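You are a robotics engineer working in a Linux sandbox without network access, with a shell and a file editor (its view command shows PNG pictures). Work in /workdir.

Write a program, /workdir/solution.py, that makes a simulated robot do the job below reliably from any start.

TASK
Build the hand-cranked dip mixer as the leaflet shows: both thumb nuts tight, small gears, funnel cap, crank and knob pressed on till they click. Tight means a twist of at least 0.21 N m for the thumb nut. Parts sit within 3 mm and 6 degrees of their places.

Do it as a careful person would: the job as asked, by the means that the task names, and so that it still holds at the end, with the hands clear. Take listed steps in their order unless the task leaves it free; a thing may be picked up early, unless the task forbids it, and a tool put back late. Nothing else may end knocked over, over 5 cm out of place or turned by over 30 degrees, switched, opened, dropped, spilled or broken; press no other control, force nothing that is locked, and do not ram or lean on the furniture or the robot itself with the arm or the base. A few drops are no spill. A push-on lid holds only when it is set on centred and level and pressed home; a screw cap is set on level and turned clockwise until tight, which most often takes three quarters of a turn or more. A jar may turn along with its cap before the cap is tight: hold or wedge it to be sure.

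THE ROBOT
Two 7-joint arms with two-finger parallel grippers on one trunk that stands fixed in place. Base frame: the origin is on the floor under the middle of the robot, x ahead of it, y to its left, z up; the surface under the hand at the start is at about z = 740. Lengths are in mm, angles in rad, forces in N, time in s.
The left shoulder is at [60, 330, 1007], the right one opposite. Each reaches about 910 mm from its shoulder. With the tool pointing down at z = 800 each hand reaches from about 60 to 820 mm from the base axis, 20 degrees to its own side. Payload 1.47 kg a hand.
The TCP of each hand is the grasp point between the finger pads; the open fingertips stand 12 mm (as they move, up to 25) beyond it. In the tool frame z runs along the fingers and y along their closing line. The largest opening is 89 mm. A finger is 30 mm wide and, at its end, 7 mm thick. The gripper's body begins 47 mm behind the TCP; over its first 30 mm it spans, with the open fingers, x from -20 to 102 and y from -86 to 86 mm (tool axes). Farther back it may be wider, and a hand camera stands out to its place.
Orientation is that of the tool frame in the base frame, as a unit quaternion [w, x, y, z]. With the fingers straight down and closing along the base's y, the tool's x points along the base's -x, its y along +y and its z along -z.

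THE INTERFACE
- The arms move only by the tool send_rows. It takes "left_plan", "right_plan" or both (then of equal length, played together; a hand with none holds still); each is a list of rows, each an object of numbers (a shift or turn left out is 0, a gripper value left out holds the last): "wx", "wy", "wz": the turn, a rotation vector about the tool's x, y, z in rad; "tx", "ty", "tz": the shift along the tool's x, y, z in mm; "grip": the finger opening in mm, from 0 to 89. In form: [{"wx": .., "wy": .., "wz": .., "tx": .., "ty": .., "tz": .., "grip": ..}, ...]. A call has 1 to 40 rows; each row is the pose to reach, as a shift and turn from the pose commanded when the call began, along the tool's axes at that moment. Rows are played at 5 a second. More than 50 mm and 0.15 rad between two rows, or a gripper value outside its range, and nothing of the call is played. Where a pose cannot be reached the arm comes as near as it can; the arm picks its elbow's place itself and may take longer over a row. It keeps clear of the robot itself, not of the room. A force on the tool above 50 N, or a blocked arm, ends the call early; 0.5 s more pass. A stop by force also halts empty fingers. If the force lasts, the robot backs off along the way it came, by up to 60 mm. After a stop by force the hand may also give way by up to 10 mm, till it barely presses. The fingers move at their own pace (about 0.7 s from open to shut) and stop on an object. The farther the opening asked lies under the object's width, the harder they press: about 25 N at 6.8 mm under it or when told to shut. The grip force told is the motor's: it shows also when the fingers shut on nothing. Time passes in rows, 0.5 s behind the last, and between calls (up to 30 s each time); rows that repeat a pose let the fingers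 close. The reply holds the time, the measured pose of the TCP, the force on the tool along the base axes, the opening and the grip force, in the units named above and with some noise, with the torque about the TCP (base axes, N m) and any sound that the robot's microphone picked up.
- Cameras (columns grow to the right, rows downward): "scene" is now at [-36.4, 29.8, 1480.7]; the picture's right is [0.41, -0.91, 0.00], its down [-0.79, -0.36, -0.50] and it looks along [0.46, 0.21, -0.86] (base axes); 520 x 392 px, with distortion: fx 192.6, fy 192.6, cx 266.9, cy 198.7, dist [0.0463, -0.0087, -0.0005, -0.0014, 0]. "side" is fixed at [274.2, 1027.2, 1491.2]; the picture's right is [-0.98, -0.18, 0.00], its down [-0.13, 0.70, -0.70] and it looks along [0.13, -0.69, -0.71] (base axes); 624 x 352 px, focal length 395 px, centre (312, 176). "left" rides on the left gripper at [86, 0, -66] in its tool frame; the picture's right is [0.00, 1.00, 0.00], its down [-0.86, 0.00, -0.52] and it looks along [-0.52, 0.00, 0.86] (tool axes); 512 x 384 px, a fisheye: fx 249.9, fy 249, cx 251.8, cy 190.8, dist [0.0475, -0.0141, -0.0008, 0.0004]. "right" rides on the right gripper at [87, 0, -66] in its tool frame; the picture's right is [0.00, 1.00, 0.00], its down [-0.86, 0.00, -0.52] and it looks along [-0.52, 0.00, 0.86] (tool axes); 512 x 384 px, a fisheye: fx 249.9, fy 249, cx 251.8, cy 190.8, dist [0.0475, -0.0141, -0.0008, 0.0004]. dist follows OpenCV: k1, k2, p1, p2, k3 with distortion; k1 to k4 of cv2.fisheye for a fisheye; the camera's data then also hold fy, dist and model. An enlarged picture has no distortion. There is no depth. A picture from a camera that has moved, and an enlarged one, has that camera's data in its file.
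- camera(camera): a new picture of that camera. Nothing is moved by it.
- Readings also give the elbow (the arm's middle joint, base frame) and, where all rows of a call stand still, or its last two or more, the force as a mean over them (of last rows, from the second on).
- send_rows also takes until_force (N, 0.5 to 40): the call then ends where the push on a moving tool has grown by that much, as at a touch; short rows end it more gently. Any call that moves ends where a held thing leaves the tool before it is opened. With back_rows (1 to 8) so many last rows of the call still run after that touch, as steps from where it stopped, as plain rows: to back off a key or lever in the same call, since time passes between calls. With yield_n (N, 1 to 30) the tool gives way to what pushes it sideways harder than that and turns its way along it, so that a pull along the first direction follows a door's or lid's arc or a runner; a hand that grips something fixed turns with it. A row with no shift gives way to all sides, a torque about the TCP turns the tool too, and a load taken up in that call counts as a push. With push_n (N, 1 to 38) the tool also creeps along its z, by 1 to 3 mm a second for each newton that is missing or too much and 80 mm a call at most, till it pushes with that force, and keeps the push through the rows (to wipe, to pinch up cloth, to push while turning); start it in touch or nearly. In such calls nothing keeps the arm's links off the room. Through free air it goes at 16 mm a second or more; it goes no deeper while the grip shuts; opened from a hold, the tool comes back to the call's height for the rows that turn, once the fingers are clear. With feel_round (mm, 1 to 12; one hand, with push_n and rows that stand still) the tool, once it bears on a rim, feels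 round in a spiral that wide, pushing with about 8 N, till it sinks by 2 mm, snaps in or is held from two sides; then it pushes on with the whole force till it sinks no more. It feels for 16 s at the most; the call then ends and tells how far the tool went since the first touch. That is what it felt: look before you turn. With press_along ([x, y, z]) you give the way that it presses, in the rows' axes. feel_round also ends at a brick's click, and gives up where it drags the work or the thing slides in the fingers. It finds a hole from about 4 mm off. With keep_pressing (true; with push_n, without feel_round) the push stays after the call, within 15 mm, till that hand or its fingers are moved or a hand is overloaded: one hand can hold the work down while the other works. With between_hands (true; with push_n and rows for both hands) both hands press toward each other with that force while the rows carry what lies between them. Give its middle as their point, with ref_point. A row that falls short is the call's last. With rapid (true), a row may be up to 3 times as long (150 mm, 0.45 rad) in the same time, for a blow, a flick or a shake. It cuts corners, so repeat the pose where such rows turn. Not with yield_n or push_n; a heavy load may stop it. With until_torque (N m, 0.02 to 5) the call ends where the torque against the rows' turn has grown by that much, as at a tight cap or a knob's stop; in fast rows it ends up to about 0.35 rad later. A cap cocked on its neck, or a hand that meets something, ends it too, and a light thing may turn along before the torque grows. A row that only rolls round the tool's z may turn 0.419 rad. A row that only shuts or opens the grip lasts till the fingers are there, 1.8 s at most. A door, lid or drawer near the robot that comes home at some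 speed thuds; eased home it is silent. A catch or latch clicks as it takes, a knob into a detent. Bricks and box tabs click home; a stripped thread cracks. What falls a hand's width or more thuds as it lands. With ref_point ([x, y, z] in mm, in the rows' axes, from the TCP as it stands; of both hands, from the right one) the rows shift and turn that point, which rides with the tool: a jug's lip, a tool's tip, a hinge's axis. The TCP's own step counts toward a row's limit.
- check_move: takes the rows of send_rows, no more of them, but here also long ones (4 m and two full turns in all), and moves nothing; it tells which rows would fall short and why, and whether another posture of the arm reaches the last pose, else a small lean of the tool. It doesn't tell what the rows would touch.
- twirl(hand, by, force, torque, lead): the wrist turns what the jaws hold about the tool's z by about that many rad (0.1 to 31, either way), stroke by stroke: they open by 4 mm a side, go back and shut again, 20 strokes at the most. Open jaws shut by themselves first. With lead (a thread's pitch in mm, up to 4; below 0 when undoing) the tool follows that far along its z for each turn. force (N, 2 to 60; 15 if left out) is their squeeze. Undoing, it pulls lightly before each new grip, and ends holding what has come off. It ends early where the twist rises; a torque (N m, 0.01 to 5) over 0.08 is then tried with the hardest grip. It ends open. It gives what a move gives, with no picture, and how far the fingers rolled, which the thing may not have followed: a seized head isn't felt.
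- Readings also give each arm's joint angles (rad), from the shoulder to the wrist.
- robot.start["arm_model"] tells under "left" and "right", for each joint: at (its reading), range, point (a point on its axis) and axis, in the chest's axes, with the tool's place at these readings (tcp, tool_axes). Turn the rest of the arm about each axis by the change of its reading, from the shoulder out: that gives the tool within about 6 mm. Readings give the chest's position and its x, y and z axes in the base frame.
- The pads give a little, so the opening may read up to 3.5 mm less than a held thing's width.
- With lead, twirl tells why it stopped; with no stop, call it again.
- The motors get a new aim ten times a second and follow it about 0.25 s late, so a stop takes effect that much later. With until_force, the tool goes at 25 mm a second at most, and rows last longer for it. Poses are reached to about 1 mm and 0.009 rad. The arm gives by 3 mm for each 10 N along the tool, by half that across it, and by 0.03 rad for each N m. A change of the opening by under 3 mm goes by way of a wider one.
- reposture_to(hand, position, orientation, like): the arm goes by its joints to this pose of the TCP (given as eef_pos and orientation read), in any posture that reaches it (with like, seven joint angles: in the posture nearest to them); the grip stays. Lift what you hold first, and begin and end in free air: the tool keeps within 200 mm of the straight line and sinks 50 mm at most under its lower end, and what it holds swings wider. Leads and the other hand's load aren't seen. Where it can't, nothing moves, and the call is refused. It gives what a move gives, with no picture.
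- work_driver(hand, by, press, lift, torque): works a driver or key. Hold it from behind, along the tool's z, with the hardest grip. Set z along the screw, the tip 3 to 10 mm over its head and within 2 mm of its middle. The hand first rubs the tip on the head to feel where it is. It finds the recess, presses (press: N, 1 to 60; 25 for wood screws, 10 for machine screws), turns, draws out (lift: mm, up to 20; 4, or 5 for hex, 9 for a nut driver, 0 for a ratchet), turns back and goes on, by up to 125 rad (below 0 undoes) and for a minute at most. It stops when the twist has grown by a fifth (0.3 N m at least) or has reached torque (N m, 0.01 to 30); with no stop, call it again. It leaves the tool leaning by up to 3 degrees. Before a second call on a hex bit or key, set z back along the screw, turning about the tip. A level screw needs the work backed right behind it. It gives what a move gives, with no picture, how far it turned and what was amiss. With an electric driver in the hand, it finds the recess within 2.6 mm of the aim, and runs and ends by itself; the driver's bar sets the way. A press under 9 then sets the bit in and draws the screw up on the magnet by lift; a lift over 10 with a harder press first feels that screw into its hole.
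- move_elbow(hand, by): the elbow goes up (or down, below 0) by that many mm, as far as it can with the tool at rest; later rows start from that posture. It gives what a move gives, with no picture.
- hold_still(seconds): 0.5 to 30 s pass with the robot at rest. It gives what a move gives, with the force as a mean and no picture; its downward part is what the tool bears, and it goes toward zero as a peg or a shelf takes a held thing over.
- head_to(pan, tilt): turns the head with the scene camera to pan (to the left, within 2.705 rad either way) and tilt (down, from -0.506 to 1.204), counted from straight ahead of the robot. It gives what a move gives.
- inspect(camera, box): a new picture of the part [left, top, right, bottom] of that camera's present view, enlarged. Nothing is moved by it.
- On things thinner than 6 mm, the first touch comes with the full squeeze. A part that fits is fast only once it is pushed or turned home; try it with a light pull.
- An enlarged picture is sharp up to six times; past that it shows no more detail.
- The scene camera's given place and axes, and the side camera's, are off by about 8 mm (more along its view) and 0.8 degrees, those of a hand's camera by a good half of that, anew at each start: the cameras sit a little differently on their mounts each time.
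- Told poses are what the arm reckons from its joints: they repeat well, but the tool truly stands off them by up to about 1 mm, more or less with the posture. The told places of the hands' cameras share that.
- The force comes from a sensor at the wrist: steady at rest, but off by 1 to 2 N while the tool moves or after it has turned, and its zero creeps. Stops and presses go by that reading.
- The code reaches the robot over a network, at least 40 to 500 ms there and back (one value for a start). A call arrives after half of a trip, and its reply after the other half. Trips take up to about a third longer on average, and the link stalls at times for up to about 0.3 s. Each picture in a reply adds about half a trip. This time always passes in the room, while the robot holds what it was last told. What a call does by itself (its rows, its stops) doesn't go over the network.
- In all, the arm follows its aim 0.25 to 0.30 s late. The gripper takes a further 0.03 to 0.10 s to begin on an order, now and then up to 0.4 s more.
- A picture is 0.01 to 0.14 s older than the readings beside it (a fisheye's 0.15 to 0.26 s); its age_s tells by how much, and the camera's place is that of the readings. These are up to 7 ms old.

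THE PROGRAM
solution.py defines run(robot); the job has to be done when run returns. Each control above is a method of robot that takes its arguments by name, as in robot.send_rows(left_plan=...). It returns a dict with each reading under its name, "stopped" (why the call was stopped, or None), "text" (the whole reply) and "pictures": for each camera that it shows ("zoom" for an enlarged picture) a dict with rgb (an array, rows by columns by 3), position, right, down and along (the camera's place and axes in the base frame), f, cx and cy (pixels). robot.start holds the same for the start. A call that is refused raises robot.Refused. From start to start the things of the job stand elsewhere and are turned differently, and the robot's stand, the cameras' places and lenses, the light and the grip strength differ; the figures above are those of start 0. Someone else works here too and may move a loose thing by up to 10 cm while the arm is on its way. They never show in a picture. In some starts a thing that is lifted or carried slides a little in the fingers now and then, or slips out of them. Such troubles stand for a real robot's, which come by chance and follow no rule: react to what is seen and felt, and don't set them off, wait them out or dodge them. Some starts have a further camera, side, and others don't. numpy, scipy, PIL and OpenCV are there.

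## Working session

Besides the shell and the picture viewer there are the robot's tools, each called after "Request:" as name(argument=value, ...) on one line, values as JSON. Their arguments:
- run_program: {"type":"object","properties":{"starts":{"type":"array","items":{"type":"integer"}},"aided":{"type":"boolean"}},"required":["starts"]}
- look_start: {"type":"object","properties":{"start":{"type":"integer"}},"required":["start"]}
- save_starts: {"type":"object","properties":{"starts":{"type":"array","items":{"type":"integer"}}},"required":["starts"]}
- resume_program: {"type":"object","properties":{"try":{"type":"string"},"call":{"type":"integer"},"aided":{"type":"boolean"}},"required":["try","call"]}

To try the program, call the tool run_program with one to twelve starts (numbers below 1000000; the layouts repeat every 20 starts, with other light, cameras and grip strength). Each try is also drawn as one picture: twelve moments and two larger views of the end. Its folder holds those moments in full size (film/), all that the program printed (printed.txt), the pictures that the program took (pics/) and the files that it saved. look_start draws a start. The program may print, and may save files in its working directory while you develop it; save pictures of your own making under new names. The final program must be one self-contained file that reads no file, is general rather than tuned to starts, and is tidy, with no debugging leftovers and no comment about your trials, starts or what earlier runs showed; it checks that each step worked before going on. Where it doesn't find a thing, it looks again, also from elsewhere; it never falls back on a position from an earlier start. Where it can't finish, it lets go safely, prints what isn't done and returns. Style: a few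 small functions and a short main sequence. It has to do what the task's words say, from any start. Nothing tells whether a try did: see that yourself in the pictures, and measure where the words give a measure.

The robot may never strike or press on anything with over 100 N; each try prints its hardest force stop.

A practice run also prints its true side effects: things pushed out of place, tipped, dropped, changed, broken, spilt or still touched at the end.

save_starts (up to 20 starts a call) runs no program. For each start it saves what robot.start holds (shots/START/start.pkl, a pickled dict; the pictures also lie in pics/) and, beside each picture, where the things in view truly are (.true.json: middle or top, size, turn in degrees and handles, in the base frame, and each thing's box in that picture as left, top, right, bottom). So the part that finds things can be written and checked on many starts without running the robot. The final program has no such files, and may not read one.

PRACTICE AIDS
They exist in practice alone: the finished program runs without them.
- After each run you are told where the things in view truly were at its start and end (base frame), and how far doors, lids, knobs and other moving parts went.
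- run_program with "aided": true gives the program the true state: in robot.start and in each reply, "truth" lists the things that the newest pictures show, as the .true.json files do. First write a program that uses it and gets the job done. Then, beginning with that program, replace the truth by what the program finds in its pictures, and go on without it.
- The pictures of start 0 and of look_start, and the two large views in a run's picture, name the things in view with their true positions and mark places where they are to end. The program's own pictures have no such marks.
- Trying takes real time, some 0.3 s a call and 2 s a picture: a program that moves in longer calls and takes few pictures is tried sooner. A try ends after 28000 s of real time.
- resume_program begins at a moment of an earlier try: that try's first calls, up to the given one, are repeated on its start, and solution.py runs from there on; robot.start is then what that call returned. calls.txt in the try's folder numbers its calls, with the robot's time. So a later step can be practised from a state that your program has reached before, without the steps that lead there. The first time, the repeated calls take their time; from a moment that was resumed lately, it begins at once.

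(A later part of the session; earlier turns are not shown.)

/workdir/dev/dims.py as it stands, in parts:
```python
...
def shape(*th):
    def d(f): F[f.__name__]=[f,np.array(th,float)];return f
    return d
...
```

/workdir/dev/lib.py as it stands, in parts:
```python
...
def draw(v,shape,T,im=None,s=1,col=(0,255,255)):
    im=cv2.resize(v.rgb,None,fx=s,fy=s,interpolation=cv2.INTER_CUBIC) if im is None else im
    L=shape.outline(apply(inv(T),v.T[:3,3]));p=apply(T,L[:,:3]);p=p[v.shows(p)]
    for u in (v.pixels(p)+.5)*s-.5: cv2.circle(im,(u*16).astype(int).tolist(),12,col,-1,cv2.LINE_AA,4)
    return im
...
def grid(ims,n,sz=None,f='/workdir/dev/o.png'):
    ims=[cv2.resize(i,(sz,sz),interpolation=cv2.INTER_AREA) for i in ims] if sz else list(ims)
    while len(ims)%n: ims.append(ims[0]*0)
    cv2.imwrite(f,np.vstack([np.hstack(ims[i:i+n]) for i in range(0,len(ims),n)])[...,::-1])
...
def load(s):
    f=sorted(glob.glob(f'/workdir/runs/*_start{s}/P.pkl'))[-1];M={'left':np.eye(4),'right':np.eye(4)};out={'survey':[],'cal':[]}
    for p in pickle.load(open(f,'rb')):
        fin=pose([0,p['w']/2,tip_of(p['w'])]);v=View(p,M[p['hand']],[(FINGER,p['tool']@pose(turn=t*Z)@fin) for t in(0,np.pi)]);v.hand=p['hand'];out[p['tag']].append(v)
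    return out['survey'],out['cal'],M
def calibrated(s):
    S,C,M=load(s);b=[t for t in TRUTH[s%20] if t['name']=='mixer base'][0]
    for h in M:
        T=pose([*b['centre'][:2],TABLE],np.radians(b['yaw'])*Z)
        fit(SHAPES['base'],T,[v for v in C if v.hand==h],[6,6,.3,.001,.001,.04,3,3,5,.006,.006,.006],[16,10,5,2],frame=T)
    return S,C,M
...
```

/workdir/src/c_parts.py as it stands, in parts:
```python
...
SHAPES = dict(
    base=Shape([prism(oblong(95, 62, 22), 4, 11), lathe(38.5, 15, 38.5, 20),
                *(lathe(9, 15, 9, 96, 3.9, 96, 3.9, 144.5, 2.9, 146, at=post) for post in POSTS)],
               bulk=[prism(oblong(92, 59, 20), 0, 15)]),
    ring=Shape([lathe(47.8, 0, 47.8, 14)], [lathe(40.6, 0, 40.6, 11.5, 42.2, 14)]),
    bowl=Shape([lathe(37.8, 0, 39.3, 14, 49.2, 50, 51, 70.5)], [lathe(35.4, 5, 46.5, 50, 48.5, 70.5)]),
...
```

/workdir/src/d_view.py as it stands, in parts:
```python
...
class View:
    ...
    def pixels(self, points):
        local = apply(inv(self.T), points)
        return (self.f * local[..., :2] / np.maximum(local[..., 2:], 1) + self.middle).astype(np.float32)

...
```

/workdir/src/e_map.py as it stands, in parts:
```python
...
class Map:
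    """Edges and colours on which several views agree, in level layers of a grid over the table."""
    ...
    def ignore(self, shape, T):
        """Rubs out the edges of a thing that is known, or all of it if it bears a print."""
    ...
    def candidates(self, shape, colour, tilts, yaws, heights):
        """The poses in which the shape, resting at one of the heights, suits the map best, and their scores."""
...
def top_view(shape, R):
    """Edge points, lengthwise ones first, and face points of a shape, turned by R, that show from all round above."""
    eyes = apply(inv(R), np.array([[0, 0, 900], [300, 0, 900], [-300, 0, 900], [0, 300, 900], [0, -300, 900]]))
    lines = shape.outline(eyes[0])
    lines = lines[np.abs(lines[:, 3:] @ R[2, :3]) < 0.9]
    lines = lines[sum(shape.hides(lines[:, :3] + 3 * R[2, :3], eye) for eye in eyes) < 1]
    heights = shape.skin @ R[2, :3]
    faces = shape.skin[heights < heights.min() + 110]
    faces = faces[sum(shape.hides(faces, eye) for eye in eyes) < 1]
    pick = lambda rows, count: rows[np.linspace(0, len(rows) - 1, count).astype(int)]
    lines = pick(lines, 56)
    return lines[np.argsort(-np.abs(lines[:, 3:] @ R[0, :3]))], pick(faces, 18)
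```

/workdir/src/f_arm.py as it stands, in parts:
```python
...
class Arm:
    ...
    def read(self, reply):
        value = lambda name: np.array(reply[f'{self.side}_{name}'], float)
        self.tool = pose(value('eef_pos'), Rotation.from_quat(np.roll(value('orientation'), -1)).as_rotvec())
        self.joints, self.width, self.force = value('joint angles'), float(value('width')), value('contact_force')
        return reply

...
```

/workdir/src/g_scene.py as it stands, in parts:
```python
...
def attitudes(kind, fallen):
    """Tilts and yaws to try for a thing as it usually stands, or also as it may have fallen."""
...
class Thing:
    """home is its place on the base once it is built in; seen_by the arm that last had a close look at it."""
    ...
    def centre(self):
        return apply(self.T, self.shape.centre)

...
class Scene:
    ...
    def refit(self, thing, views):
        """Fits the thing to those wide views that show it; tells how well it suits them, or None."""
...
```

```bash
cd /workdir && cat src/f_arm.py src/g_scene.py dev/lib.py dev/x_survey.py dev/t_scene.py dev/build.sh
```

```text
# ---------------------------------------------------------------- the arms

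CAMERA = np.array([86.5, 0, -66])


class Trouble(Exception):
    """A step did not go as planned, and has to be begun again."""


def tip_of(width):
    """How far the fingertips stand beyond the TCP."""
    return np.sqrt(55 ** 2 - (width / 2 - 9) ** 2) - 30


def hand_boxes(width):
    """Lower and upper corners of boxes round one half of the hand: finger, backing, knuckles, body, camera, wrist."""
    half, tip = width / 2, tip_of(width)
    return np.array([[(-15, half, tip - 42), (15, half + 7, tip)], [(-8, half, tip - 62), (8, half + 14, tip - 10)],
                     [(-13, half + 3, tip - 75), (13, half + 27, tip - 42)], [(-13, 0, -110), (13, half + 48, tip - 62)],
                     [(-38, 0, -160), (38, 54, -47)], [(-57, 0, -125), (110, 16, -62)], [(-52, 0, -300), (52, 52, -160)]])


def box_distance(points, boxes):
    outside = np.maximum(boxes[:, None, 0] - points, points - boxes[:, None, 1])
    return np.min(np.linalg.norm(np.maximum(outside, 0), axis=2) + np.minimum(outside.max(2), 0), initial=99)


def hand_clearance(T, width, points):
    """How far the hand at T keeps from the points and from the table."""
    boxes, local = hand_boxes(width), (points - T[:3, 3]) @ T[:3, :3]
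    local = local[(np.abs(local - [25, 0, -130]) < [120, 130, 190]).all(1)]
    local[:, 1] = np.abs(local[:, 1])
    lowest = T[2, 3] + (boxes * [T[2, 0], -abs(T[2, 1]), T[2, 2]]).min(1).sum(1).min()
    return min(box_distance(local, boxes), lowest - TABLE + 2)


FINGER = Shape([prism(oblong(17, 4.5, at=(0, 3.5)), -45, 1.2), prism(oblong(9, 7, at=(0, 8)), -45, -8.5),
                prism(oblong(15, 14, at=(0, 14)), -80, -40)])


class Arm:
    def __init__(self, robot, side):
        self.robot, self.side, self.mount = robot, side, np.eye(4)
        model, chest = robot.start['arm_model'][side], np.transpose(robot.start['chest axes'])
        self.points = np.array(model['point']) @ chest.T + robot.start['chest position']
        self.axes = unit(np.array(model['axis']) @ chest.T)
        self.rest, self.limits = np.array(model['at']), np.array(model['range'])
        self.read(robot.start)
        self.rest_tool = self.tool

    def read(self, reply):
        value = lambda name: np.array(reply[f'{self.side}_{name}'], float)
        self.tool = pose(value('eef_pos'), Rotation.from_quat(np.roll(value('orientation'), -1)).as_rotvec())
        self.joints, self.width, self.force = value('joint angles'), float(value('width')), value('contact_force')
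        return reply

    def chain(self, joints):
        """The tool's pose at these joint angles, and a point on each joint's axis with that axis."""
        T, points, axes = np.eye(4), [], []
        for point, axis, by in zip(self.points, self.axes, joints - self.rest):
            points.append(apply(T, point))
            axes.append(T[:3, :3] @ axis)
            step = pose(turn=axis * by)
            step[:3, 3] = point - step[:3, :3] @ point
            T = T @ step
        return T @ self.rest_tool, np.array(points), np.array(axes)

    def solve(self, goal):
        """Joint angles for the goal with the elbow up and room to move on, or None."""
        wrist = goal[:3, 3] - 247 * goal[:3, 2] - self.points[0]
        if np.linalg.norm(wrist) > 760:
            return None
        joints = np.array([np.arctan2(wrist[1], wrist[0]) * self.axes[0][2], 0, 0, 1.9, 0, 1.3, 0])
        T, _, axes = self.chain(joints)
        joints[6] = turn_of(goal @ inv(T)) @ axes[6]
        for _ in range(20):
            T, points, axes = self.chain(joints)
            error = np.r_[(goal[:3, 3] - T[:3, 3]) / 300, turn_of(goal @ inv(T))]
            if np.abs(error).max() < 2e-3:
                joints[6] = (joints[6] + np.pi) % (2 * np.pi) - np.pi
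                room = np.minimum(joints - self.limits[:, 0], self.limits[:, 1] - joints)
                return joints if (room > [0.2, 0.1, 0, 0.08, 0.2, 0.15, 0.25]).all() and joints[3] > 0.7 else None
            J = np.hstack([np.cross(axes, T[:3, 3] - points) / 300, axes]).T * [1, 1, 0, 1, 1, 1, 1]
            step = J.T @ np.linalg.solve(J @ J.T + 1e-3 * np.eye(6), error)
            joints += step * min(1, 0.5 / np.abs(step).max())
        return None

    def nearest(self, goals):
        """Of the goals that can be reached, the one that takes the least joint motion, and its joint angles."""
        options = [(goal, joints) for goal in goals if (joints := self.solve(goal)) is not None]
        return min(options, key=lambda option: np.linalg.norm(option[1] - self.joints), default=None)

    def jump(self, goal, joints):
        """Goes to the goal by the joints."""
        orientation = np.roll(Rotation.from_matrix(goal[:3, :3]).as_quat(), 1)
        return self.read(self.robot.reposture_to(hand=self.side, position=goal[:3, 3].tolist(),
                                                 orientation=orientation.tolist(), like=joints.tolist()))

    def move(self, goal, step=30, wait=0, grip=None, **options):
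        """Goes straight to the goal, by step mm a row, and stays there for wait more rows."""
        change = inv(self.tool) @ goal
        change = np.r_[change[:3, 3], turn_of(change)]
        count = min(40 - wait, 1 + int(max(np.linalg.norm(change[:3]) / step, np.linalg.norm(change[3:]) / 0.12)))
        rows = [dict(zip(('tx', 'ty', 'tz', 'wx', 'wy', 'wz'), (change * min(1, (k + 1) / count)).tolist()),
                     **({} if grip is None else {'grip': float(grip)})) for k in range(count + wait)]
        return self.read(self.robot.send_rows(**{self.side + '_plan': rows}, **options))

    def look(self, point, radius, blockers=(), settle=True):
        """An enlarged picture of what lies within radius of the point."""
        if settle:
            self.read(self.robot.hold_still(seconds=0.5))
        x, y, z = apply(inv(self.tool), point) - CAMERA
        right, down, ahead = y, -0.856 * x - 0.518 * z, -0.518 * x + 0.856 * z
        aside = np.hypot(right, down) + 1e-6
        half = np.clip(255 * radius / np.hypot(aside, ahead), 40, 180)
        middle = np.array([252, 191]) + np.array([right, down]) / aside * 252 * np.arctan2(aside, ahead)
        middle = np.clip(middle, half, np.array([512, 384]) - half)
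        box = np.r_[middle - half, middle + half].astype(int).tolist()
        picture = self.robot.inspect(camera=self.side, box=box)['pictures']['zoom']
        finger = pose([0, self.width / 2, tip_of(self.width)])
        fingers = [(FINGER, self.tool @ pose(turn=turn * Z) @ finger) for turn in (0, np.pi)]
        return View(picture, self.mount, [*blockers, *fingers])

    def glance(self, eye, target):
        """A wide picture of the target from high above the table, with the fingers out of view."""
        lean = np.cross(-Z, unit(target - eye))
        option = self.nearest(pose(eye, lean) @ pose(turn=yaw * Z) @ DOWN @ pose(turn=0.245 * Y) @ pose(-CAMERA)
                              for yaw in circle(12))
        if option:
            self.jump(*option)
            return self.look(target, 0.455 * np.linalg.norm(target - eye))


# ---------------------------------------------------------------- what stands where

# The things to look for, large ones first: their colour, and the heights above the table at which they may rest.
LEVELS = (0, 10, 14)
FIXTURES = dict(base=('green', [0]), leaflet=('pale', [4]), rack=('wood', [0]), board=('wood', [0]), rails=('wood', [0]))
PARTS = dict(deck=('green', LEVELS), cover=('glass', LEVELS), bowl=('pale', LEVELS), ring=('red', LEVELS),
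             drive_gear=('orange', LEVELS), funnel=('pale', (0, 10, 40)), whisk=('metal', (0, 6.5, 10)),
             knob=('red', LEVELS), cap=('red', LEVELS), washer=('black', (0, 10, 19)), sleeve=('black', LEVELS),
             nut=('black', LEVELS), crank=('metal', LEVELS), small_gear=('pale', LEVELS))
AREA = np.array([(140, -450), (830, 720)])


def attitudes(kind, fallen):
    """Tilts and yaws to try for a thing as it usually stands, or also as it may have fallen."""
    if kind == 'leaflet':
        return [(1.047, 0, 0)], np.arange(-0.6, 0.6, 0.03) - np.pi / 2
    if kind in FIXTURES:
        return [(0, 0, 0)], circle(120)
    if SHAPES[kind].round:
        tilts = [(0, y, 0) for y in (0, 0.25, 0.5, 0.75, 1.05, 1.35, 1.48, 1.6, 1.9, np.pi)]
        return tilts[:1 if not fallen else 8 if kind in ('whisk', *REVERSIBLE) else 10], circle(60 if kind == 'whisk' else 30)
    tilts = [(0, 0, 0), (0, 0.22, 0), (0, -0.2, 0), (0.2, 0, 0), (-0.2, 0, 0), (0, 0.45, 0), (1.57, 0, 0), (-1.57, 0, 0),
             (np.pi, 0, 0), (3.1, 0, -0.45)]
    return tilts[:(10 if fallen else 2) if kind == 'crank' else (5 if fallen else 1)], circle(60)


class Thing:
    """home is its place on the base once it is built in; seen_by the arm that last had a close look at it."""

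    def __init__(self, kind, T):
        self.kind, self.shape, self.T, self.home, self.seen_by = kind, SHAPES[kind], T, None, None

    @property
    def centre(self):
        return apply(self.T, self.shape.centre)

    @property
    def points(self):
        return apply(self.T, self.shape.skin)

    @property
    def loose(self):
        return self.home is None and self.kind not in FIXTURES

    def overlaps(self, other):
        """Whether a good part of this thing would be inside the other, or behind the leaflet."""
        if np.linalg.norm(self.centre - other.centre) > self.shape.radius + other.shape.radius:
            return False
        local, up = apply(inv(other.T), self.points[::3]), 3 * other.T[2, :3]
        if other.kind == 'leaflet':
            return np.mean((np.abs(local[:, 0]) < 200) & (local[:, 1] > 0) & (local[:, 2] < 6)) > 0.2
        near = other.shape.tree.query(local, distance_upper_bound=3)[0] < 3
        return near.mean() > 0.65 or min(other.shape.contains(local + shift).mean() for shift in (up, -up)) > 0.1

    def lies_on(self, other):
        mine, theirs = self.points, other.points
        distance, index = cKDTree(theirs[:, :2]).query(mine[:, :2], distance_upper_bound=3)
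        over = distance < 3
        return over.sum() > 5 and np.mean(mine[over, 2] - theirs[index[over], 2]) > 2


class Scene:
    def __init__(self):
        self.things, self.table = [], None

    def of(self, kind):
        return [thing for thing in self.things if thing.kind == kind]

    def missing(self, kind):
        return max(1, sum(step.kind == kind for step in STEPS)) - len(self.of(kind))

    def blockers(self, point, radius, *but):
        """The opaque things that may hide something within radius of the point."""
        return [(thing.shape, thing.T) for thing in self.things if thing not in but and thing.kind != 'cover'
                and np.linalg.norm(thing.centre - point) < radius + thing.shape.radius + 60]

    def refit(self, thing, views):
        """Fits the thing to those wide views that show it; tells how well it suits them, or None."""
        blockers, edges = self.blockers(thing.centre, thing.shape.radius, thing), apply(thing.T, thing.shape.edges[::9, :3])
        for view in views:
            view.blockers = blockers
        views = [view for view in views if view.shows(edges).mean() > 0.25]
        if len(views) < 2:
            return None
        spread = [3, 3, 0.1, 0.001, 0.001, 0.03] if thing.kind in FIXTURES else [3, 3, 4, 0.1, 0.1, 0.08]
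        thing.T, match = fit(thing.shape, thing.T, views, spread, [8, 4, 2])
        return match

    def search(self, kind, chart, thorough):
        """Adds missing things of this kind that the chart shows plainly or, if thorough, faintly or fallen."""
        (colour, heights), found = {**FIXTURES, **PARTS}[kind], []
        possible = lambda thing: kind in FIXTURES or not any(map(thing.overlaps, self.things))
        guesses = chart.candidates(SHAPES[kind], colour, *attitudes(kind, thorough), heights)
        guesses = ((thing, score) for T, score in guesses if possible(thing := Thing(kind, T)))
        for thing, score in itertools.islice(guesses, 10 if thorough else 4):
            match = self.refit(thing, chart.views) or 0
            if match > (0.2 if kind in FIXTURES else 0.3) and score * match > (0.02 if thorough or kind in FIXTURES else 0.13):
                found.append((score * match, thing))
        for _, thing in sorted(found, key=lambda entry: -entry[0]):
            if self.missing(kind) and possible(thing):
                self.things.append(thing)

    def update(self, views, area):
        """Forgets the loose things that the views no longer show in their places, and looks for all that is missing."""
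        for thing in [thing for thing in self.things if thing.loose]:
            match = self.refit(thing, views)
            if match is not None and match < 0.35:
                self.things.remove(thing)
        chart = Map(views, *area)
        for kind in filter(self.missing, (*FIXTURES, *PARTS)):
            self.search(kind, chart, False)
        for thing in self.things:
            chart.ignore(thing.shape, thing.T)
        for kind in filter(self.missing, PARTS):
            self.search(kind, chart, True)
        if self.table is None:
            self.table = Delaunay(np.vstack([thing.points[::40, :2] for thing in self.things]))

    def free_places(self, thing):
        """Poses in which the thing can stand on the bare table within the left arm's easy reach, best first."""
        free = np.ones(np.ptp(AREA, axis=0) // 4 + 1, bool)
        cells = lambda xy: tuple(np.moveaxis(np.clip(np.rint((xy - AREA[0]) / 4).astype(int), 0, np.array(free.shape) - 1), -1, 0))
        free[cells(np.vstack([other.points[:, :2] for other in self.things]))] = False
        room = 4 * ndimage.distance_transform_edt(ndimage.binary_opening(free, iterations=2))
        spots = np.mgrid[220:680:10, -250:600:10].reshape(2, -1).T
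        reach = np.linalg.norm(spots - [60, 330], axis=1)
        spots = spots[(self.table.find_simplex(spots[:, None] + oblong(30, 30)) >= 0).all(1) & (reach > 260) & (reach < 660)]
        places = []
        for yaw in [0] if thing.shape.round else circle(24):
            footprint = apply(pose(turn=yaw * Z), thing.shape.skin[CHANCE.permutation(len(thing.shape.skin))[:300]])
            margin = room[cells(spots[:, None] + footprint[:, :2])].min(1)
            worth = np.minimum(margin, 50) - 0.03 * np.linalg.norm(spots - thing.centre[:2], axis=1)
            places += [(worth[k], pose([*spots[k], TABLE], yaw * Z)) for k in np.argsort(-worth)[:40] if margin[k] > 6]
        chosen = []
        for _, T in sorted(places, key=lambda place: -place[0]):
            if all(gap(T, other)[0] > 60 for other in chosen):
                chosen.append(T)
        return chosen[:4]
import glob,pickle,sys,time
for f in sorted(glob.glob('/workdir/src/*.py')): exec(compile(open(f).read(),f,'exec'))
np.set_printoptions(precision=2,suppress=True,linewidth=200)
cv2.setNumThreads(1)
NAMES={'bowl ring':'ring','dip bowl':'bowl','drive gear':'drive_gear','feed funnel':'funnel','gear cover':'cover','gear deck':'deck','mixer base':'base','mixer whisk':'whisk','small gear':'small_gear','spacer sleeve':'sleeve','thrust washer':'washer','thumb nut':'nut'}
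def draw(v,shape,T,im=None,s=1,col=(0,255,255)):
    im=cv2.resize(v.rgb,None,fx=s,fy=s,interpolation=cv2.INTER_CUBIC) if im is None else im
    L=shape.outline(apply(inv(T),v.T[:3,3]));p=apply(T,L[:,:3]);p=p[v.shows(p)]
    for u in (v.pixels(p)+.5)*s-.5: cv2.circle(im,(u*16).astype(int).tolist(),12,col,-1,cv2.LINE_AA,4)
    return im
def survey(s):
    FM=pickle.load(open('/workdir/dev/mounts.pkl','rb'))
    return [View(p,FM[s,p['hand']]) for p in pickle.load(open(f'/workdir/dev/S/{s}.pkl','rb')) if p['tag']=='survey']
def grid(ims,n,sz=None,f='/workdir/dev/o.png'):
    ims=[cv2.resize(i,(sz,sz),interpolation=cv2.INTER_AREA) for i in ims] if sz else list(ims)
    while len(ims)%n: ims.append(ims[0]*0)
    cv2.imwrite(f,np.vstack([np.hstack(ims[i:i+n]) for i in range(0,len(ims),n)])[...,::-1])
TRUTH=pickle.load(open('/workdir/dev/truth.pkl','rb'))
def load(s):
    f=sorted(glob.glob(f'/workdir/runs/*_start{s}/P.pkl'))[-1];M={'left':np.eye(4),'right':np.eye(4)};out={'survey':[],'cal':[]}
    for p in pickle.load(open(f,'rb')):
        fin=pose([0,p['w']/2,tip_of(p['w'])]);v=View(p,M[p['hand']],[(FINGER,p['tool']@pose(turn=t*Z)@fin) for t in(0,np.pi)]);v.hand=p['hand'];out[p['tag']].append(v)
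    return out['survey'],out['cal'],M
def calibrated(s):
    S,C,M=load(s);b=[t for t in TRUTH[s%20] if t['name']=='mixer base'][0]
    for h in M:
        T=pose([*b['centre'][:2],TABLE],np.radians(b['yaw'])*Z)
        fit(SHAPES['base'],T,[v for v in C if v.hand==h],[6,6,.3,.001,.001,.04,3,3,5,.006,.006,.006],[16,10,5,2],frame=T)
    return S,C,M
def truth(s,kind): return [t for t in TRUTH[s%20] if NAMES.get(t['name'])==kind]
def ortho(S,z=750,lo=(140,-450),hi=(860,720),s=1.5):
    x,y=np.meshgrid(np.arange(hi[0],lo[0],-1/s),np.arange(hi[1],lo[1],-1/s),indexing='ij');P=np.dstack([x,y,0*x+z])
    best=np.full(x.shape,1e9);im=np.zeros((*x.shape,3),np.uint8)
    for v in S:
        px=v.pixels(P);ok=((px>2)&(px<509)).all(2);d=np.hypot(x-v.T[0,3],y-v.T[1,3]);u=ok&(d<best)
        im[u]=cv2.remap(v.rgb,px,None,cv2.INTER_LINEAR)[u];best[u]=d[u]
    for X_ in range(200,900,100): cv2.putText(im,str(X_),(0,int((hi[0]-X_)*s)),0,.5,(0,0,255))
    for Y_ in range(-400,800,100): cv2.putText(im,str(Y_),(int((hi[1]-Y_)*s),12),0,.5,(0,0,255))
    return im
STARTS=[40,21,22,43,24,25,46,27,28,29,30,31,32,33,34,35,36,37,38,39]
def close12(tag):
    P=pickle.load(open('/workdir/dev/close12.pkl','rb'));M,D=pickle.load(open('/workdir/dev/d12.pkl','rb'))[:2]
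    vs=[View(p,M[p['hand']].copy()) for p in P if p['tag']==tag][:3];return vs,[d[1] for d in D.values() if d[0]==tag][0]


def run(robot):
    import pickle,time
    np.set_printoptions(precision=2,suppress=True,linewidth=200)
    L,R=Arm(robot,'left'),Arm(robot,'right');out=[]
    def park(a):
        s=1 if a is L else -1
        a.jump(*a.nearest(pose([330,330*s+170*s,1060],y*Z)@DOWN for y in circle(12)))
    def keep(v,a,tag):
        if v is None: print('none',a.side);return
        out.append(dict(tag=tag,hand=a.side,rgb=v.rgb,position=v.told[:3,3],right=v.told[:3,0],down=v.told[:3,1],along=v.told[:3,2],f=v.f,cx=v.middle[0],cy=v.middle[1],tool=a.tool,w=a.width))
    park(R);V=[]
    for a,ys in((L,(60,200,340,480,620)),(R,(-80,-220,-360))):
        for k,y in enumerate(ys):
            for x,ax in((270,250),(380,380),(490,530),(600,680))[::(-1)**k]:
                v=a.glance(np.array([x,y,1120.]),np.array([ax,y,TABLE]));keep(v,a,'survey');V.append(v)
        park(a)
    print('t',robot.hold_still(seconds=.5)['time_s'])
    t=[t for t in robot.start.get('truth',[]) if t['name']=='mixer base']
    c=np.array([*t[0]['centre'][:2],TABLE+60])
    for a in(L,R):
        out_=unit((c-a.points[0])*[1,1,0])
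        for lean in(0,.2,.4,.6):
            poses=[[pose(c,lean*np.cross(out_,Z))@pose(turn=(np.arctan2(out_[1],out_[0])+np.pi+y)*Z)@DOWN@pose(-d*Z) for y in(-2.1,0,2.1)[::s]] for d,s in((150,1),(240,-1))]
            poses=[(T,a.solve(T)) for T in sum(poses,[])]
            if all(q is not None for _,q in poses): break
        print(a.side,lean,[q is not None for _,q in poses])
        for T,q in poses:
            if q is not None: a.jump(T,q);keep(a.look(c-30*Z,115),a,'cal')
        park(a)
    print('t',robot.hold_still(seconds=.5)['time_s'])
    pickle.dump(out,open('P.pkl','wb'))
exec(open('/workdir/dev/lib.py').read())
_s=Scene.search
def search(self,k,ch,th):
    n=len(self.things);_r=self.refit;ms=[]
    self.refit=lambda t,v:(ms.append((t,_r(t,v))),ms[-1][1])[1]
    _s(self,k,ch,th);del self.refit
    if th: print('   ',k,[(t.centre.round().astype(int).tolist(),round(np.degrees(angle(t.T[:3,2],Z))),round(float(dict(ms)[t]),2)) for t in self.things[n:]],'others',sorted([round(float(m or 0),2) for t,m in ms if t not in self.things])[::-1][:3])
Scene.search=search
for s in map(int,sys.argv[1:]):
    S,C,M=calibrated(s);t=time.time();sc=Scene();sc.update(S,AREA);bad=[]
    for k in PARTS:
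        if sc.missing(k): bad.append('missing '+k)
        for tr in truth(s,k):
            if not sc.of(k): continue
            th=min(sc.of(k),key=lambda x:np.linalg.norm(x.centre-tr['centre']));e=np.linalg.norm(th.centre-tr['centre']);tl=np.degrees(angle(th.T[:3,2],Z))
            if e>5 or abs(tl-tr['tilt'])>10: bad.append(f"{k} e{e:.0f} tilt {tl:.0f}/{tr['tilt']}")
    print(s,round(time.time()-t),[k for k in FIXTURES if sc.missing(k)],bad,flush=True)
    pickle.dump([(t.kind,t.T) for t in sc.things],open(f'/workdir/dev/sc{s%20}.pkl','wb'))
#!/bin/bash
# usage: dev/build.sh [extra dev files appended]
cd /workdir; cat src/*.py "$@" > solution.py; python3 -m py_compile solution.py && wc -l solution.py
```

View /workdir/dev/leafAs.png

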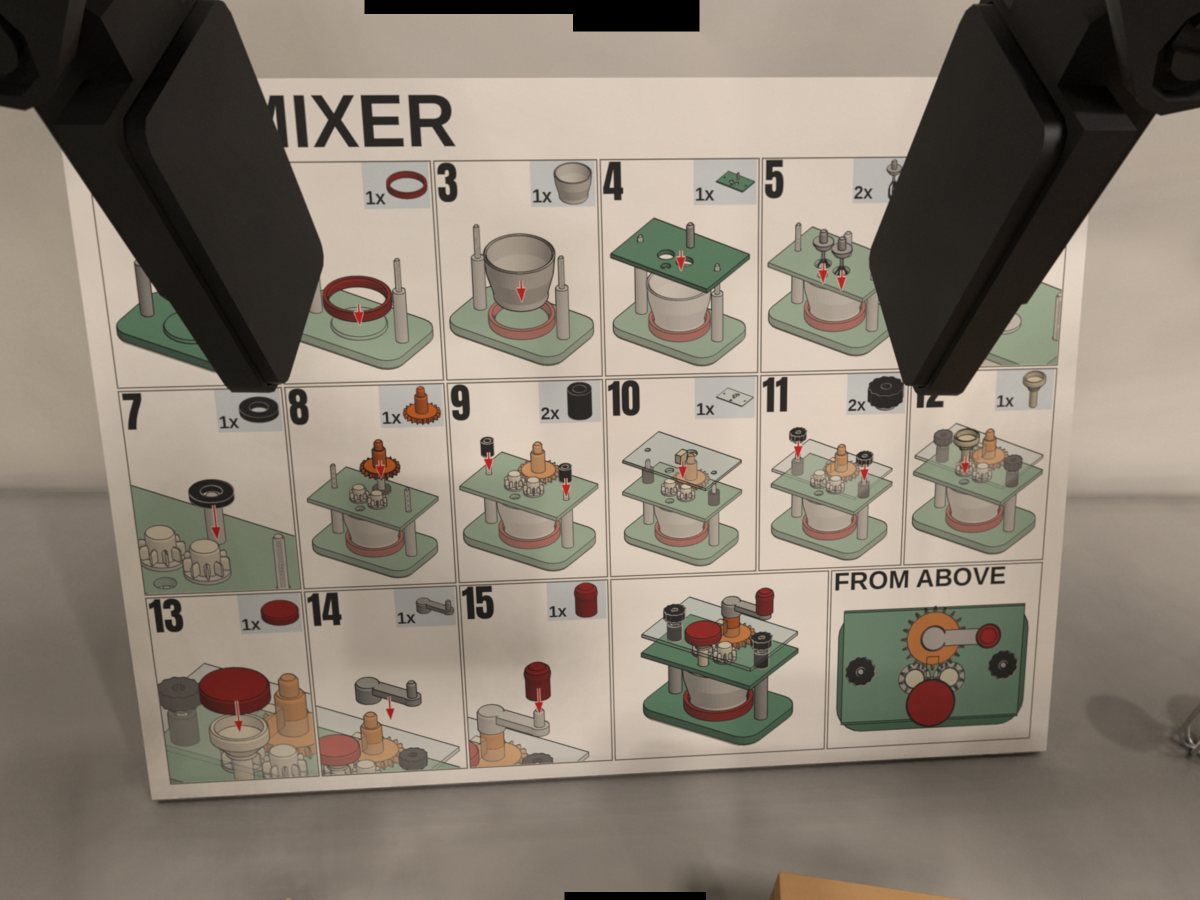

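View /workdir/dev/or6.png

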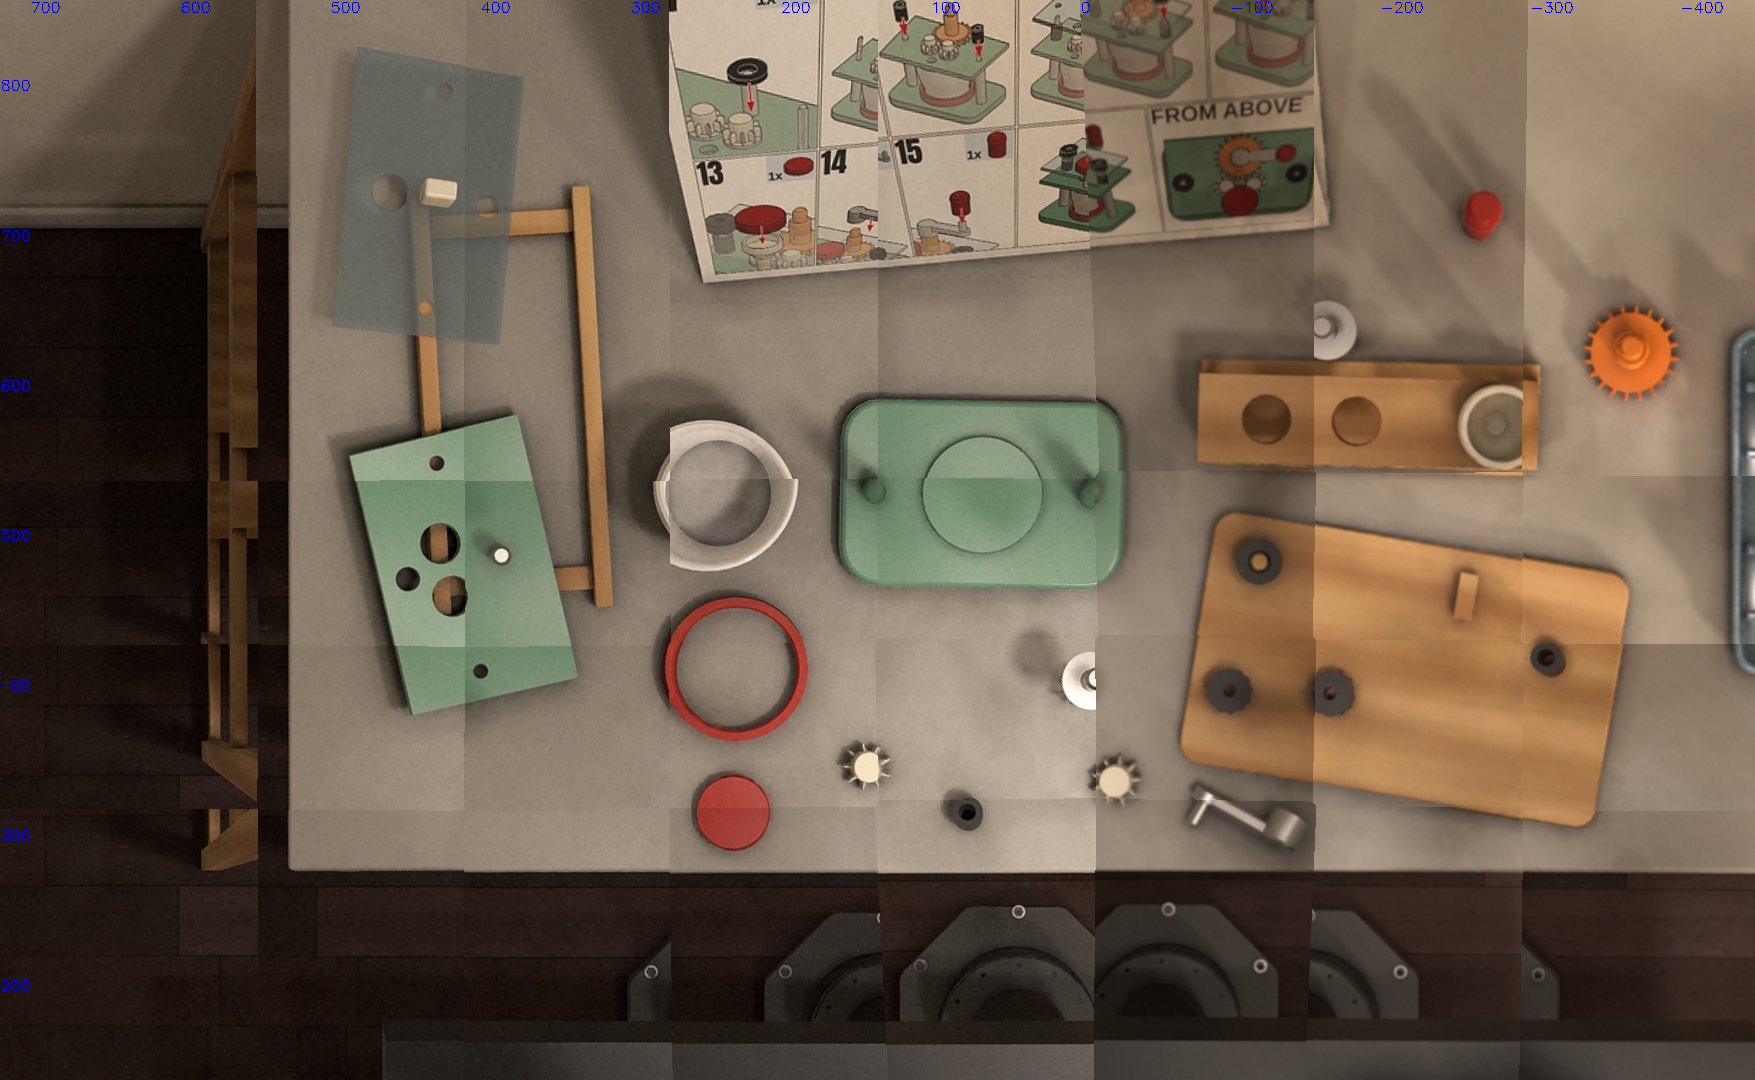

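```bash
cd /workdir && export OMP_NUM_THREADS=1 OPENBLAS_NUM_THREADS=1 && cat > dev/t_one.py <<'E'
exec(open('/workdir/dev/lib.py').read())
ims=[]
for a in sys.argv[1:]:
    s,k=a.split(':');s=int(s)
    S,C,M=calibrated(s);sc=Scene();sc.things=[Thing(*t) for t in pickle.load(open(f'/workdir/dev/sc{s%20}.pkl','rb')) if t[0]!=k]
    ch=Map(S,*AREA)
    for t in sc.things: ch.ignore(t.shape,t.T)
    g=ch.candidates(SHAPES[k],PARTS[k][0],*attitudes(k,True),PARTS[k][1]);n=0
    for T,score in g:
        t=Thing(k,T)
        if any(map(t.overlaps,sc.things)): continue
        c0=t.centre;m=sc.refit(t,S) or 0
        col=ch.mean_of
        print(s,c0.round(),t.centre.round(),t.T[2,:3],round(score,3),round(m,2))
        if n<4:
            v=min(S,key=lambda v:np.linalg.norm(v.T[:2,3]-t.centre[:2]));u=v.pixels(t.centre).astype(int)*3
            im=np.pad(draw(v,t.shape,t.T,s=3),((400,400),(400,400),(0,0)));ims.append(im[max(0,u[1]+200):max(0,u[1]+200)+400,max(0,u[0]+200):max(0,u[0]+200)+400])
        n+=1
        if n>=8: break
grid([i for i in ims if i.shape[:2]==(400,400)],4)
E
python3 dev/t_one.py 46:crank 29:crank 34:crank
```

```text
46 [ 538. -432.  763.] [ 535. -435.  754.] [0.2  0.96 0.2 ] 0.302 0.42
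46 [ 554. -428.  767.] [ 553. -430.  764.] [-0.13  0.99  0.04] 0.285 0.4
46 [ 440. -432.  767.] [ 440. -434.  769.] [ 0.07 -0.99  0.16] 0.284 0.32
46 [ 582. -430.  767.] [ 583. -433.  761.] [-0.05 -0.98  0.19] 0.279 0.49
46 [ 608. -430.  767.] [ 609. -434.  760.] [0.08 0.97 0.22] 0.273 0.34
46 [ 562. -428.  767.] [ 561. -429.  766.] [-0.  1. -0.] 0.27 0.39
46 [ 450. -432.  763.] [ 453. -433.  767.] [ 0.08 -0.99  0.15] 0.262 0.38
46 [ 472. -428.  753.] [ 472. -429.  749.] [-0.08 -1.    0.01] 0.253 0.25
29 [ 806. -314.  767.] [ 807. -314.  763.] [ 0.15  0.98 -0.11] 0.314 0.21
29 [ 806. -194.  767.] [ 807. -197.  763.] [ 0.05  1.   -0.08] 0.308 0.2
29 [ 806. -300.  767.] [ 806. -298.  765.] [ 0.01  0.99 -0.11] 0.304 0.22
29 [ 806. -342.  767.] [ 809. -341.  760.] [ 0.11  0.99 -0.1 ] 0.303 0.23
29 [ 806. -232.  767.] [ 809. -231.  761.] [ 0.17  0.98 -0.04] 0.298 0.22
29 [ 806. -282.  767.] [ 808. -281.  763.] [ 0.    1.   -0.09] 0.296 0.21
29 [190. 576. 763.] [187. 577. 755.] [ 0.1  -0.98  0.16] 0.296 0.41
29 [ 806. -360.  767.] [ 809. -360.  761.] [-0.02  1.   -0.09] 0.295 0.21
34 [776. 676. 753.] [777. 677. 751.] [ 0.04 -0.99  0.12] 0.282 0.29
34 [766. 676. 753.] [768. 677. 751.] [ 0.03 -0.99  0.12] 0.28 0.33
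34 [322. 260. 761.] [321. 258. 756.] [-0.24  0.43  0.87] 0.259 0.51
34 [ 522. -434.  767.] [ 522. -436.  764.] [ 0.11 -0.99  0.06] 0.245 0.35
34 [ 610. -438.  753.] [ 610. -438.  752.] [ 0.1  -0.99  0.07] 0.243 0.31
34 [338. 260. 753.] [337. 261. 748.] [ 0.02 -1.   -0.01] 0.241 0.26
34 [462. 676. 763.] [461. 676. 765.] [0.04 0.99 0.14] 0.241 0.38
34 [486. 676. 763.] [485. 676. 765.] [0.04 0.99 0.13] 0.237 0.39
```

View /workdir/dev/o.png

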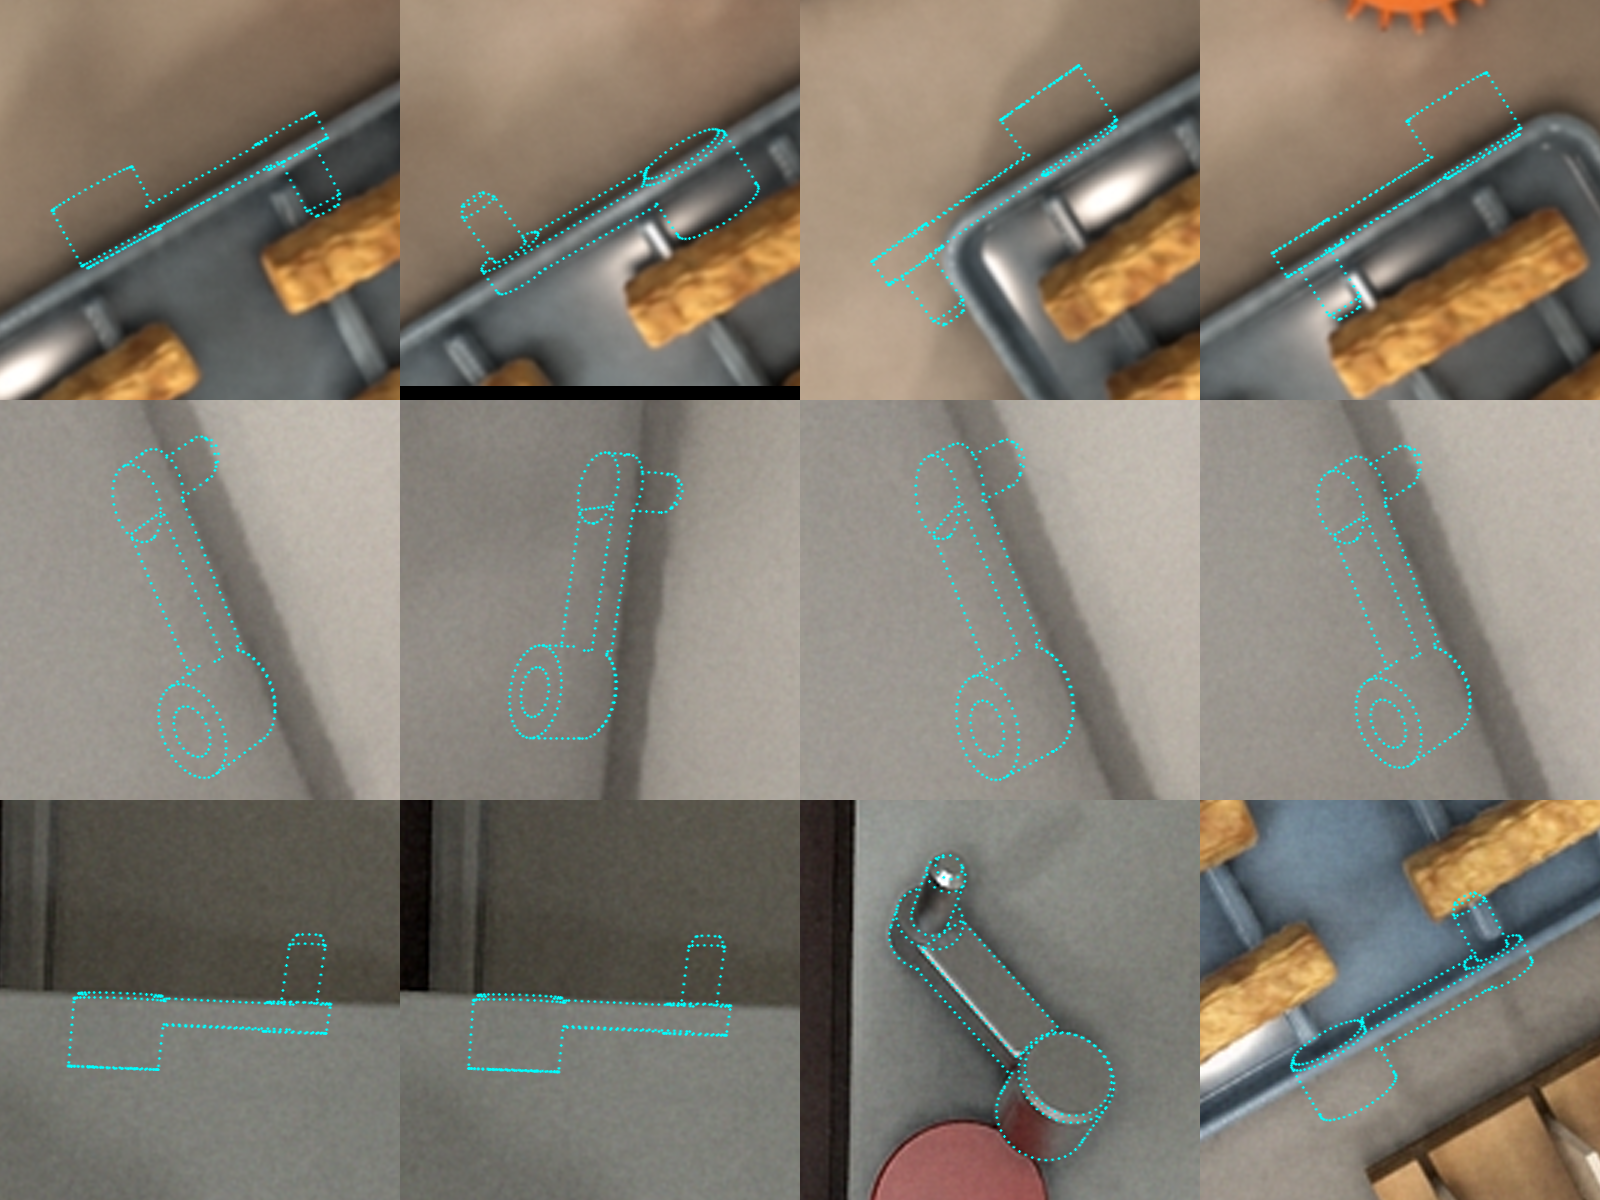

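```bash
cd /workdir && export OMP_NUM_THREADS=1 OPENBLAS_NUM_THREADS=1 && python3 - <<'E'
p='src/e_map.py';s=open(p).read()
s=s.replace('''    lines = pick(lines, 56)
    return lines[np.argsort(-np.abs(lines[:, 3:] @ R[0, :3]))], pick(faces, 18)''','''    lengthwise = np.abs(lines[:, 3:] @ R[0, :3]) > np.abs(lines[:, 3:] @ R[1, :3])
    return np.vstack([pick(lines[lengthwise], 28), pick(lines[~lengthwise], 28)]), pick(faces, 18)''')
open(p,'w').write(s)
E
python3 dev/t_one.py 46:crank 29:crank 34:crank
```

```text
46 [ 312. -108.  753.] [ 312. -110.  746.] [-0.13 -0.99 -0.07] 0.268 0.43
46 [ 310. -118.  761.] [ 309. -119.  759.] [-0.03 -0.15  0.99] 0.249 0.31
46 [ 318. -124.  755.] [ 318. -124.  756.] [-0.17 -0.07  0.98] 0.21 0.28
46 [ 610. -432.  763.] [ 610. -435.  757.] [0.12 0.97 0.21] 0.209 0.35
46 [ 438. -432.  763.] [ 438. -435.  764.] [-0.03 -0.99  0.15] 0.17 0.32
46 [ 302. -160.  758.] [ 302. -161.  757.] [ 0.05 -0.02  1.  ] 0.159 0.2
46 [ 300. -172.  775.] [ 299. -171.  772.] [-0.05 -0.23  0.97] 0.148 0.2
46 [ 306. -148.  761.] [ 307. -148.  757.] [-0.09  0.21  0.97] 0.131 0.19
29 [228. -58. 763.] [226. -58. 762.] [-0.41 -0.02  0.91] 0.25 0.59
29 [714. 628. 763.] [714. 628. 765.] [0.04 1.   0.01] 0.195 0.38
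29 [234. -78. 765.] [237. -79. 765.] [-0.27  0.36  0.89] 0.176 0.33
29 [ 536. -364.  753.] [ 536. -364.  751.] [-0.09 -0.99  0.05] 0.158 0.3
29 [ 510. -334.  753.] [ 509. -336.  746.] [-0.    0.98  0.21] 0.158 0.35
29 [ 518. -332.  753.] [ 519. -338.  749.] [ 0.19  0.98 -0.1 ] 0.156 0.32
29 [188. -88. 763.] [185. -89. 764.] [-0.01  0.97 -0.23] 0.156 0.37
29 [236. -36. 771.] [239. -35. 768.] [-0.18 -0.41  0.9 ] 0.155 0.35
34 [322. 258. 761.] [321. 258. 757.] [-0.23  0.42  0.88] 0.231 0.5
34 [ 610. -438.  753.] [ 610. -438.  751.] [ 0.11 -0.99  0.07] 0.175 0.31
34 [ 414. -410.  753.] [ 416. -409.  745.] [ 0.07 -0.99  0.09] 0.16 0.3
34 [328. 660. 767.] [329. 660. 771.] [ 0.08 -0.98  0.21] 0.159 0.16
34 [338. 264. 755.] [337. 261. 750.] [-0.5   0.09  0.86] 0.157 0.29
34 [348. 216. 766.] [348. 217. 769.] [ 0.27 -0.29  0.92] 0.152 0.26
34 [ 636. -320.  753.] [ 636. -318.  752.] [ 0.16 -0.98 -0.16] 0.152 0.36
34 [ 636. -312.  753.] [ 636. -310.  753.] [ 0.1  -0.98 -0.16] 0.151 0.31
```

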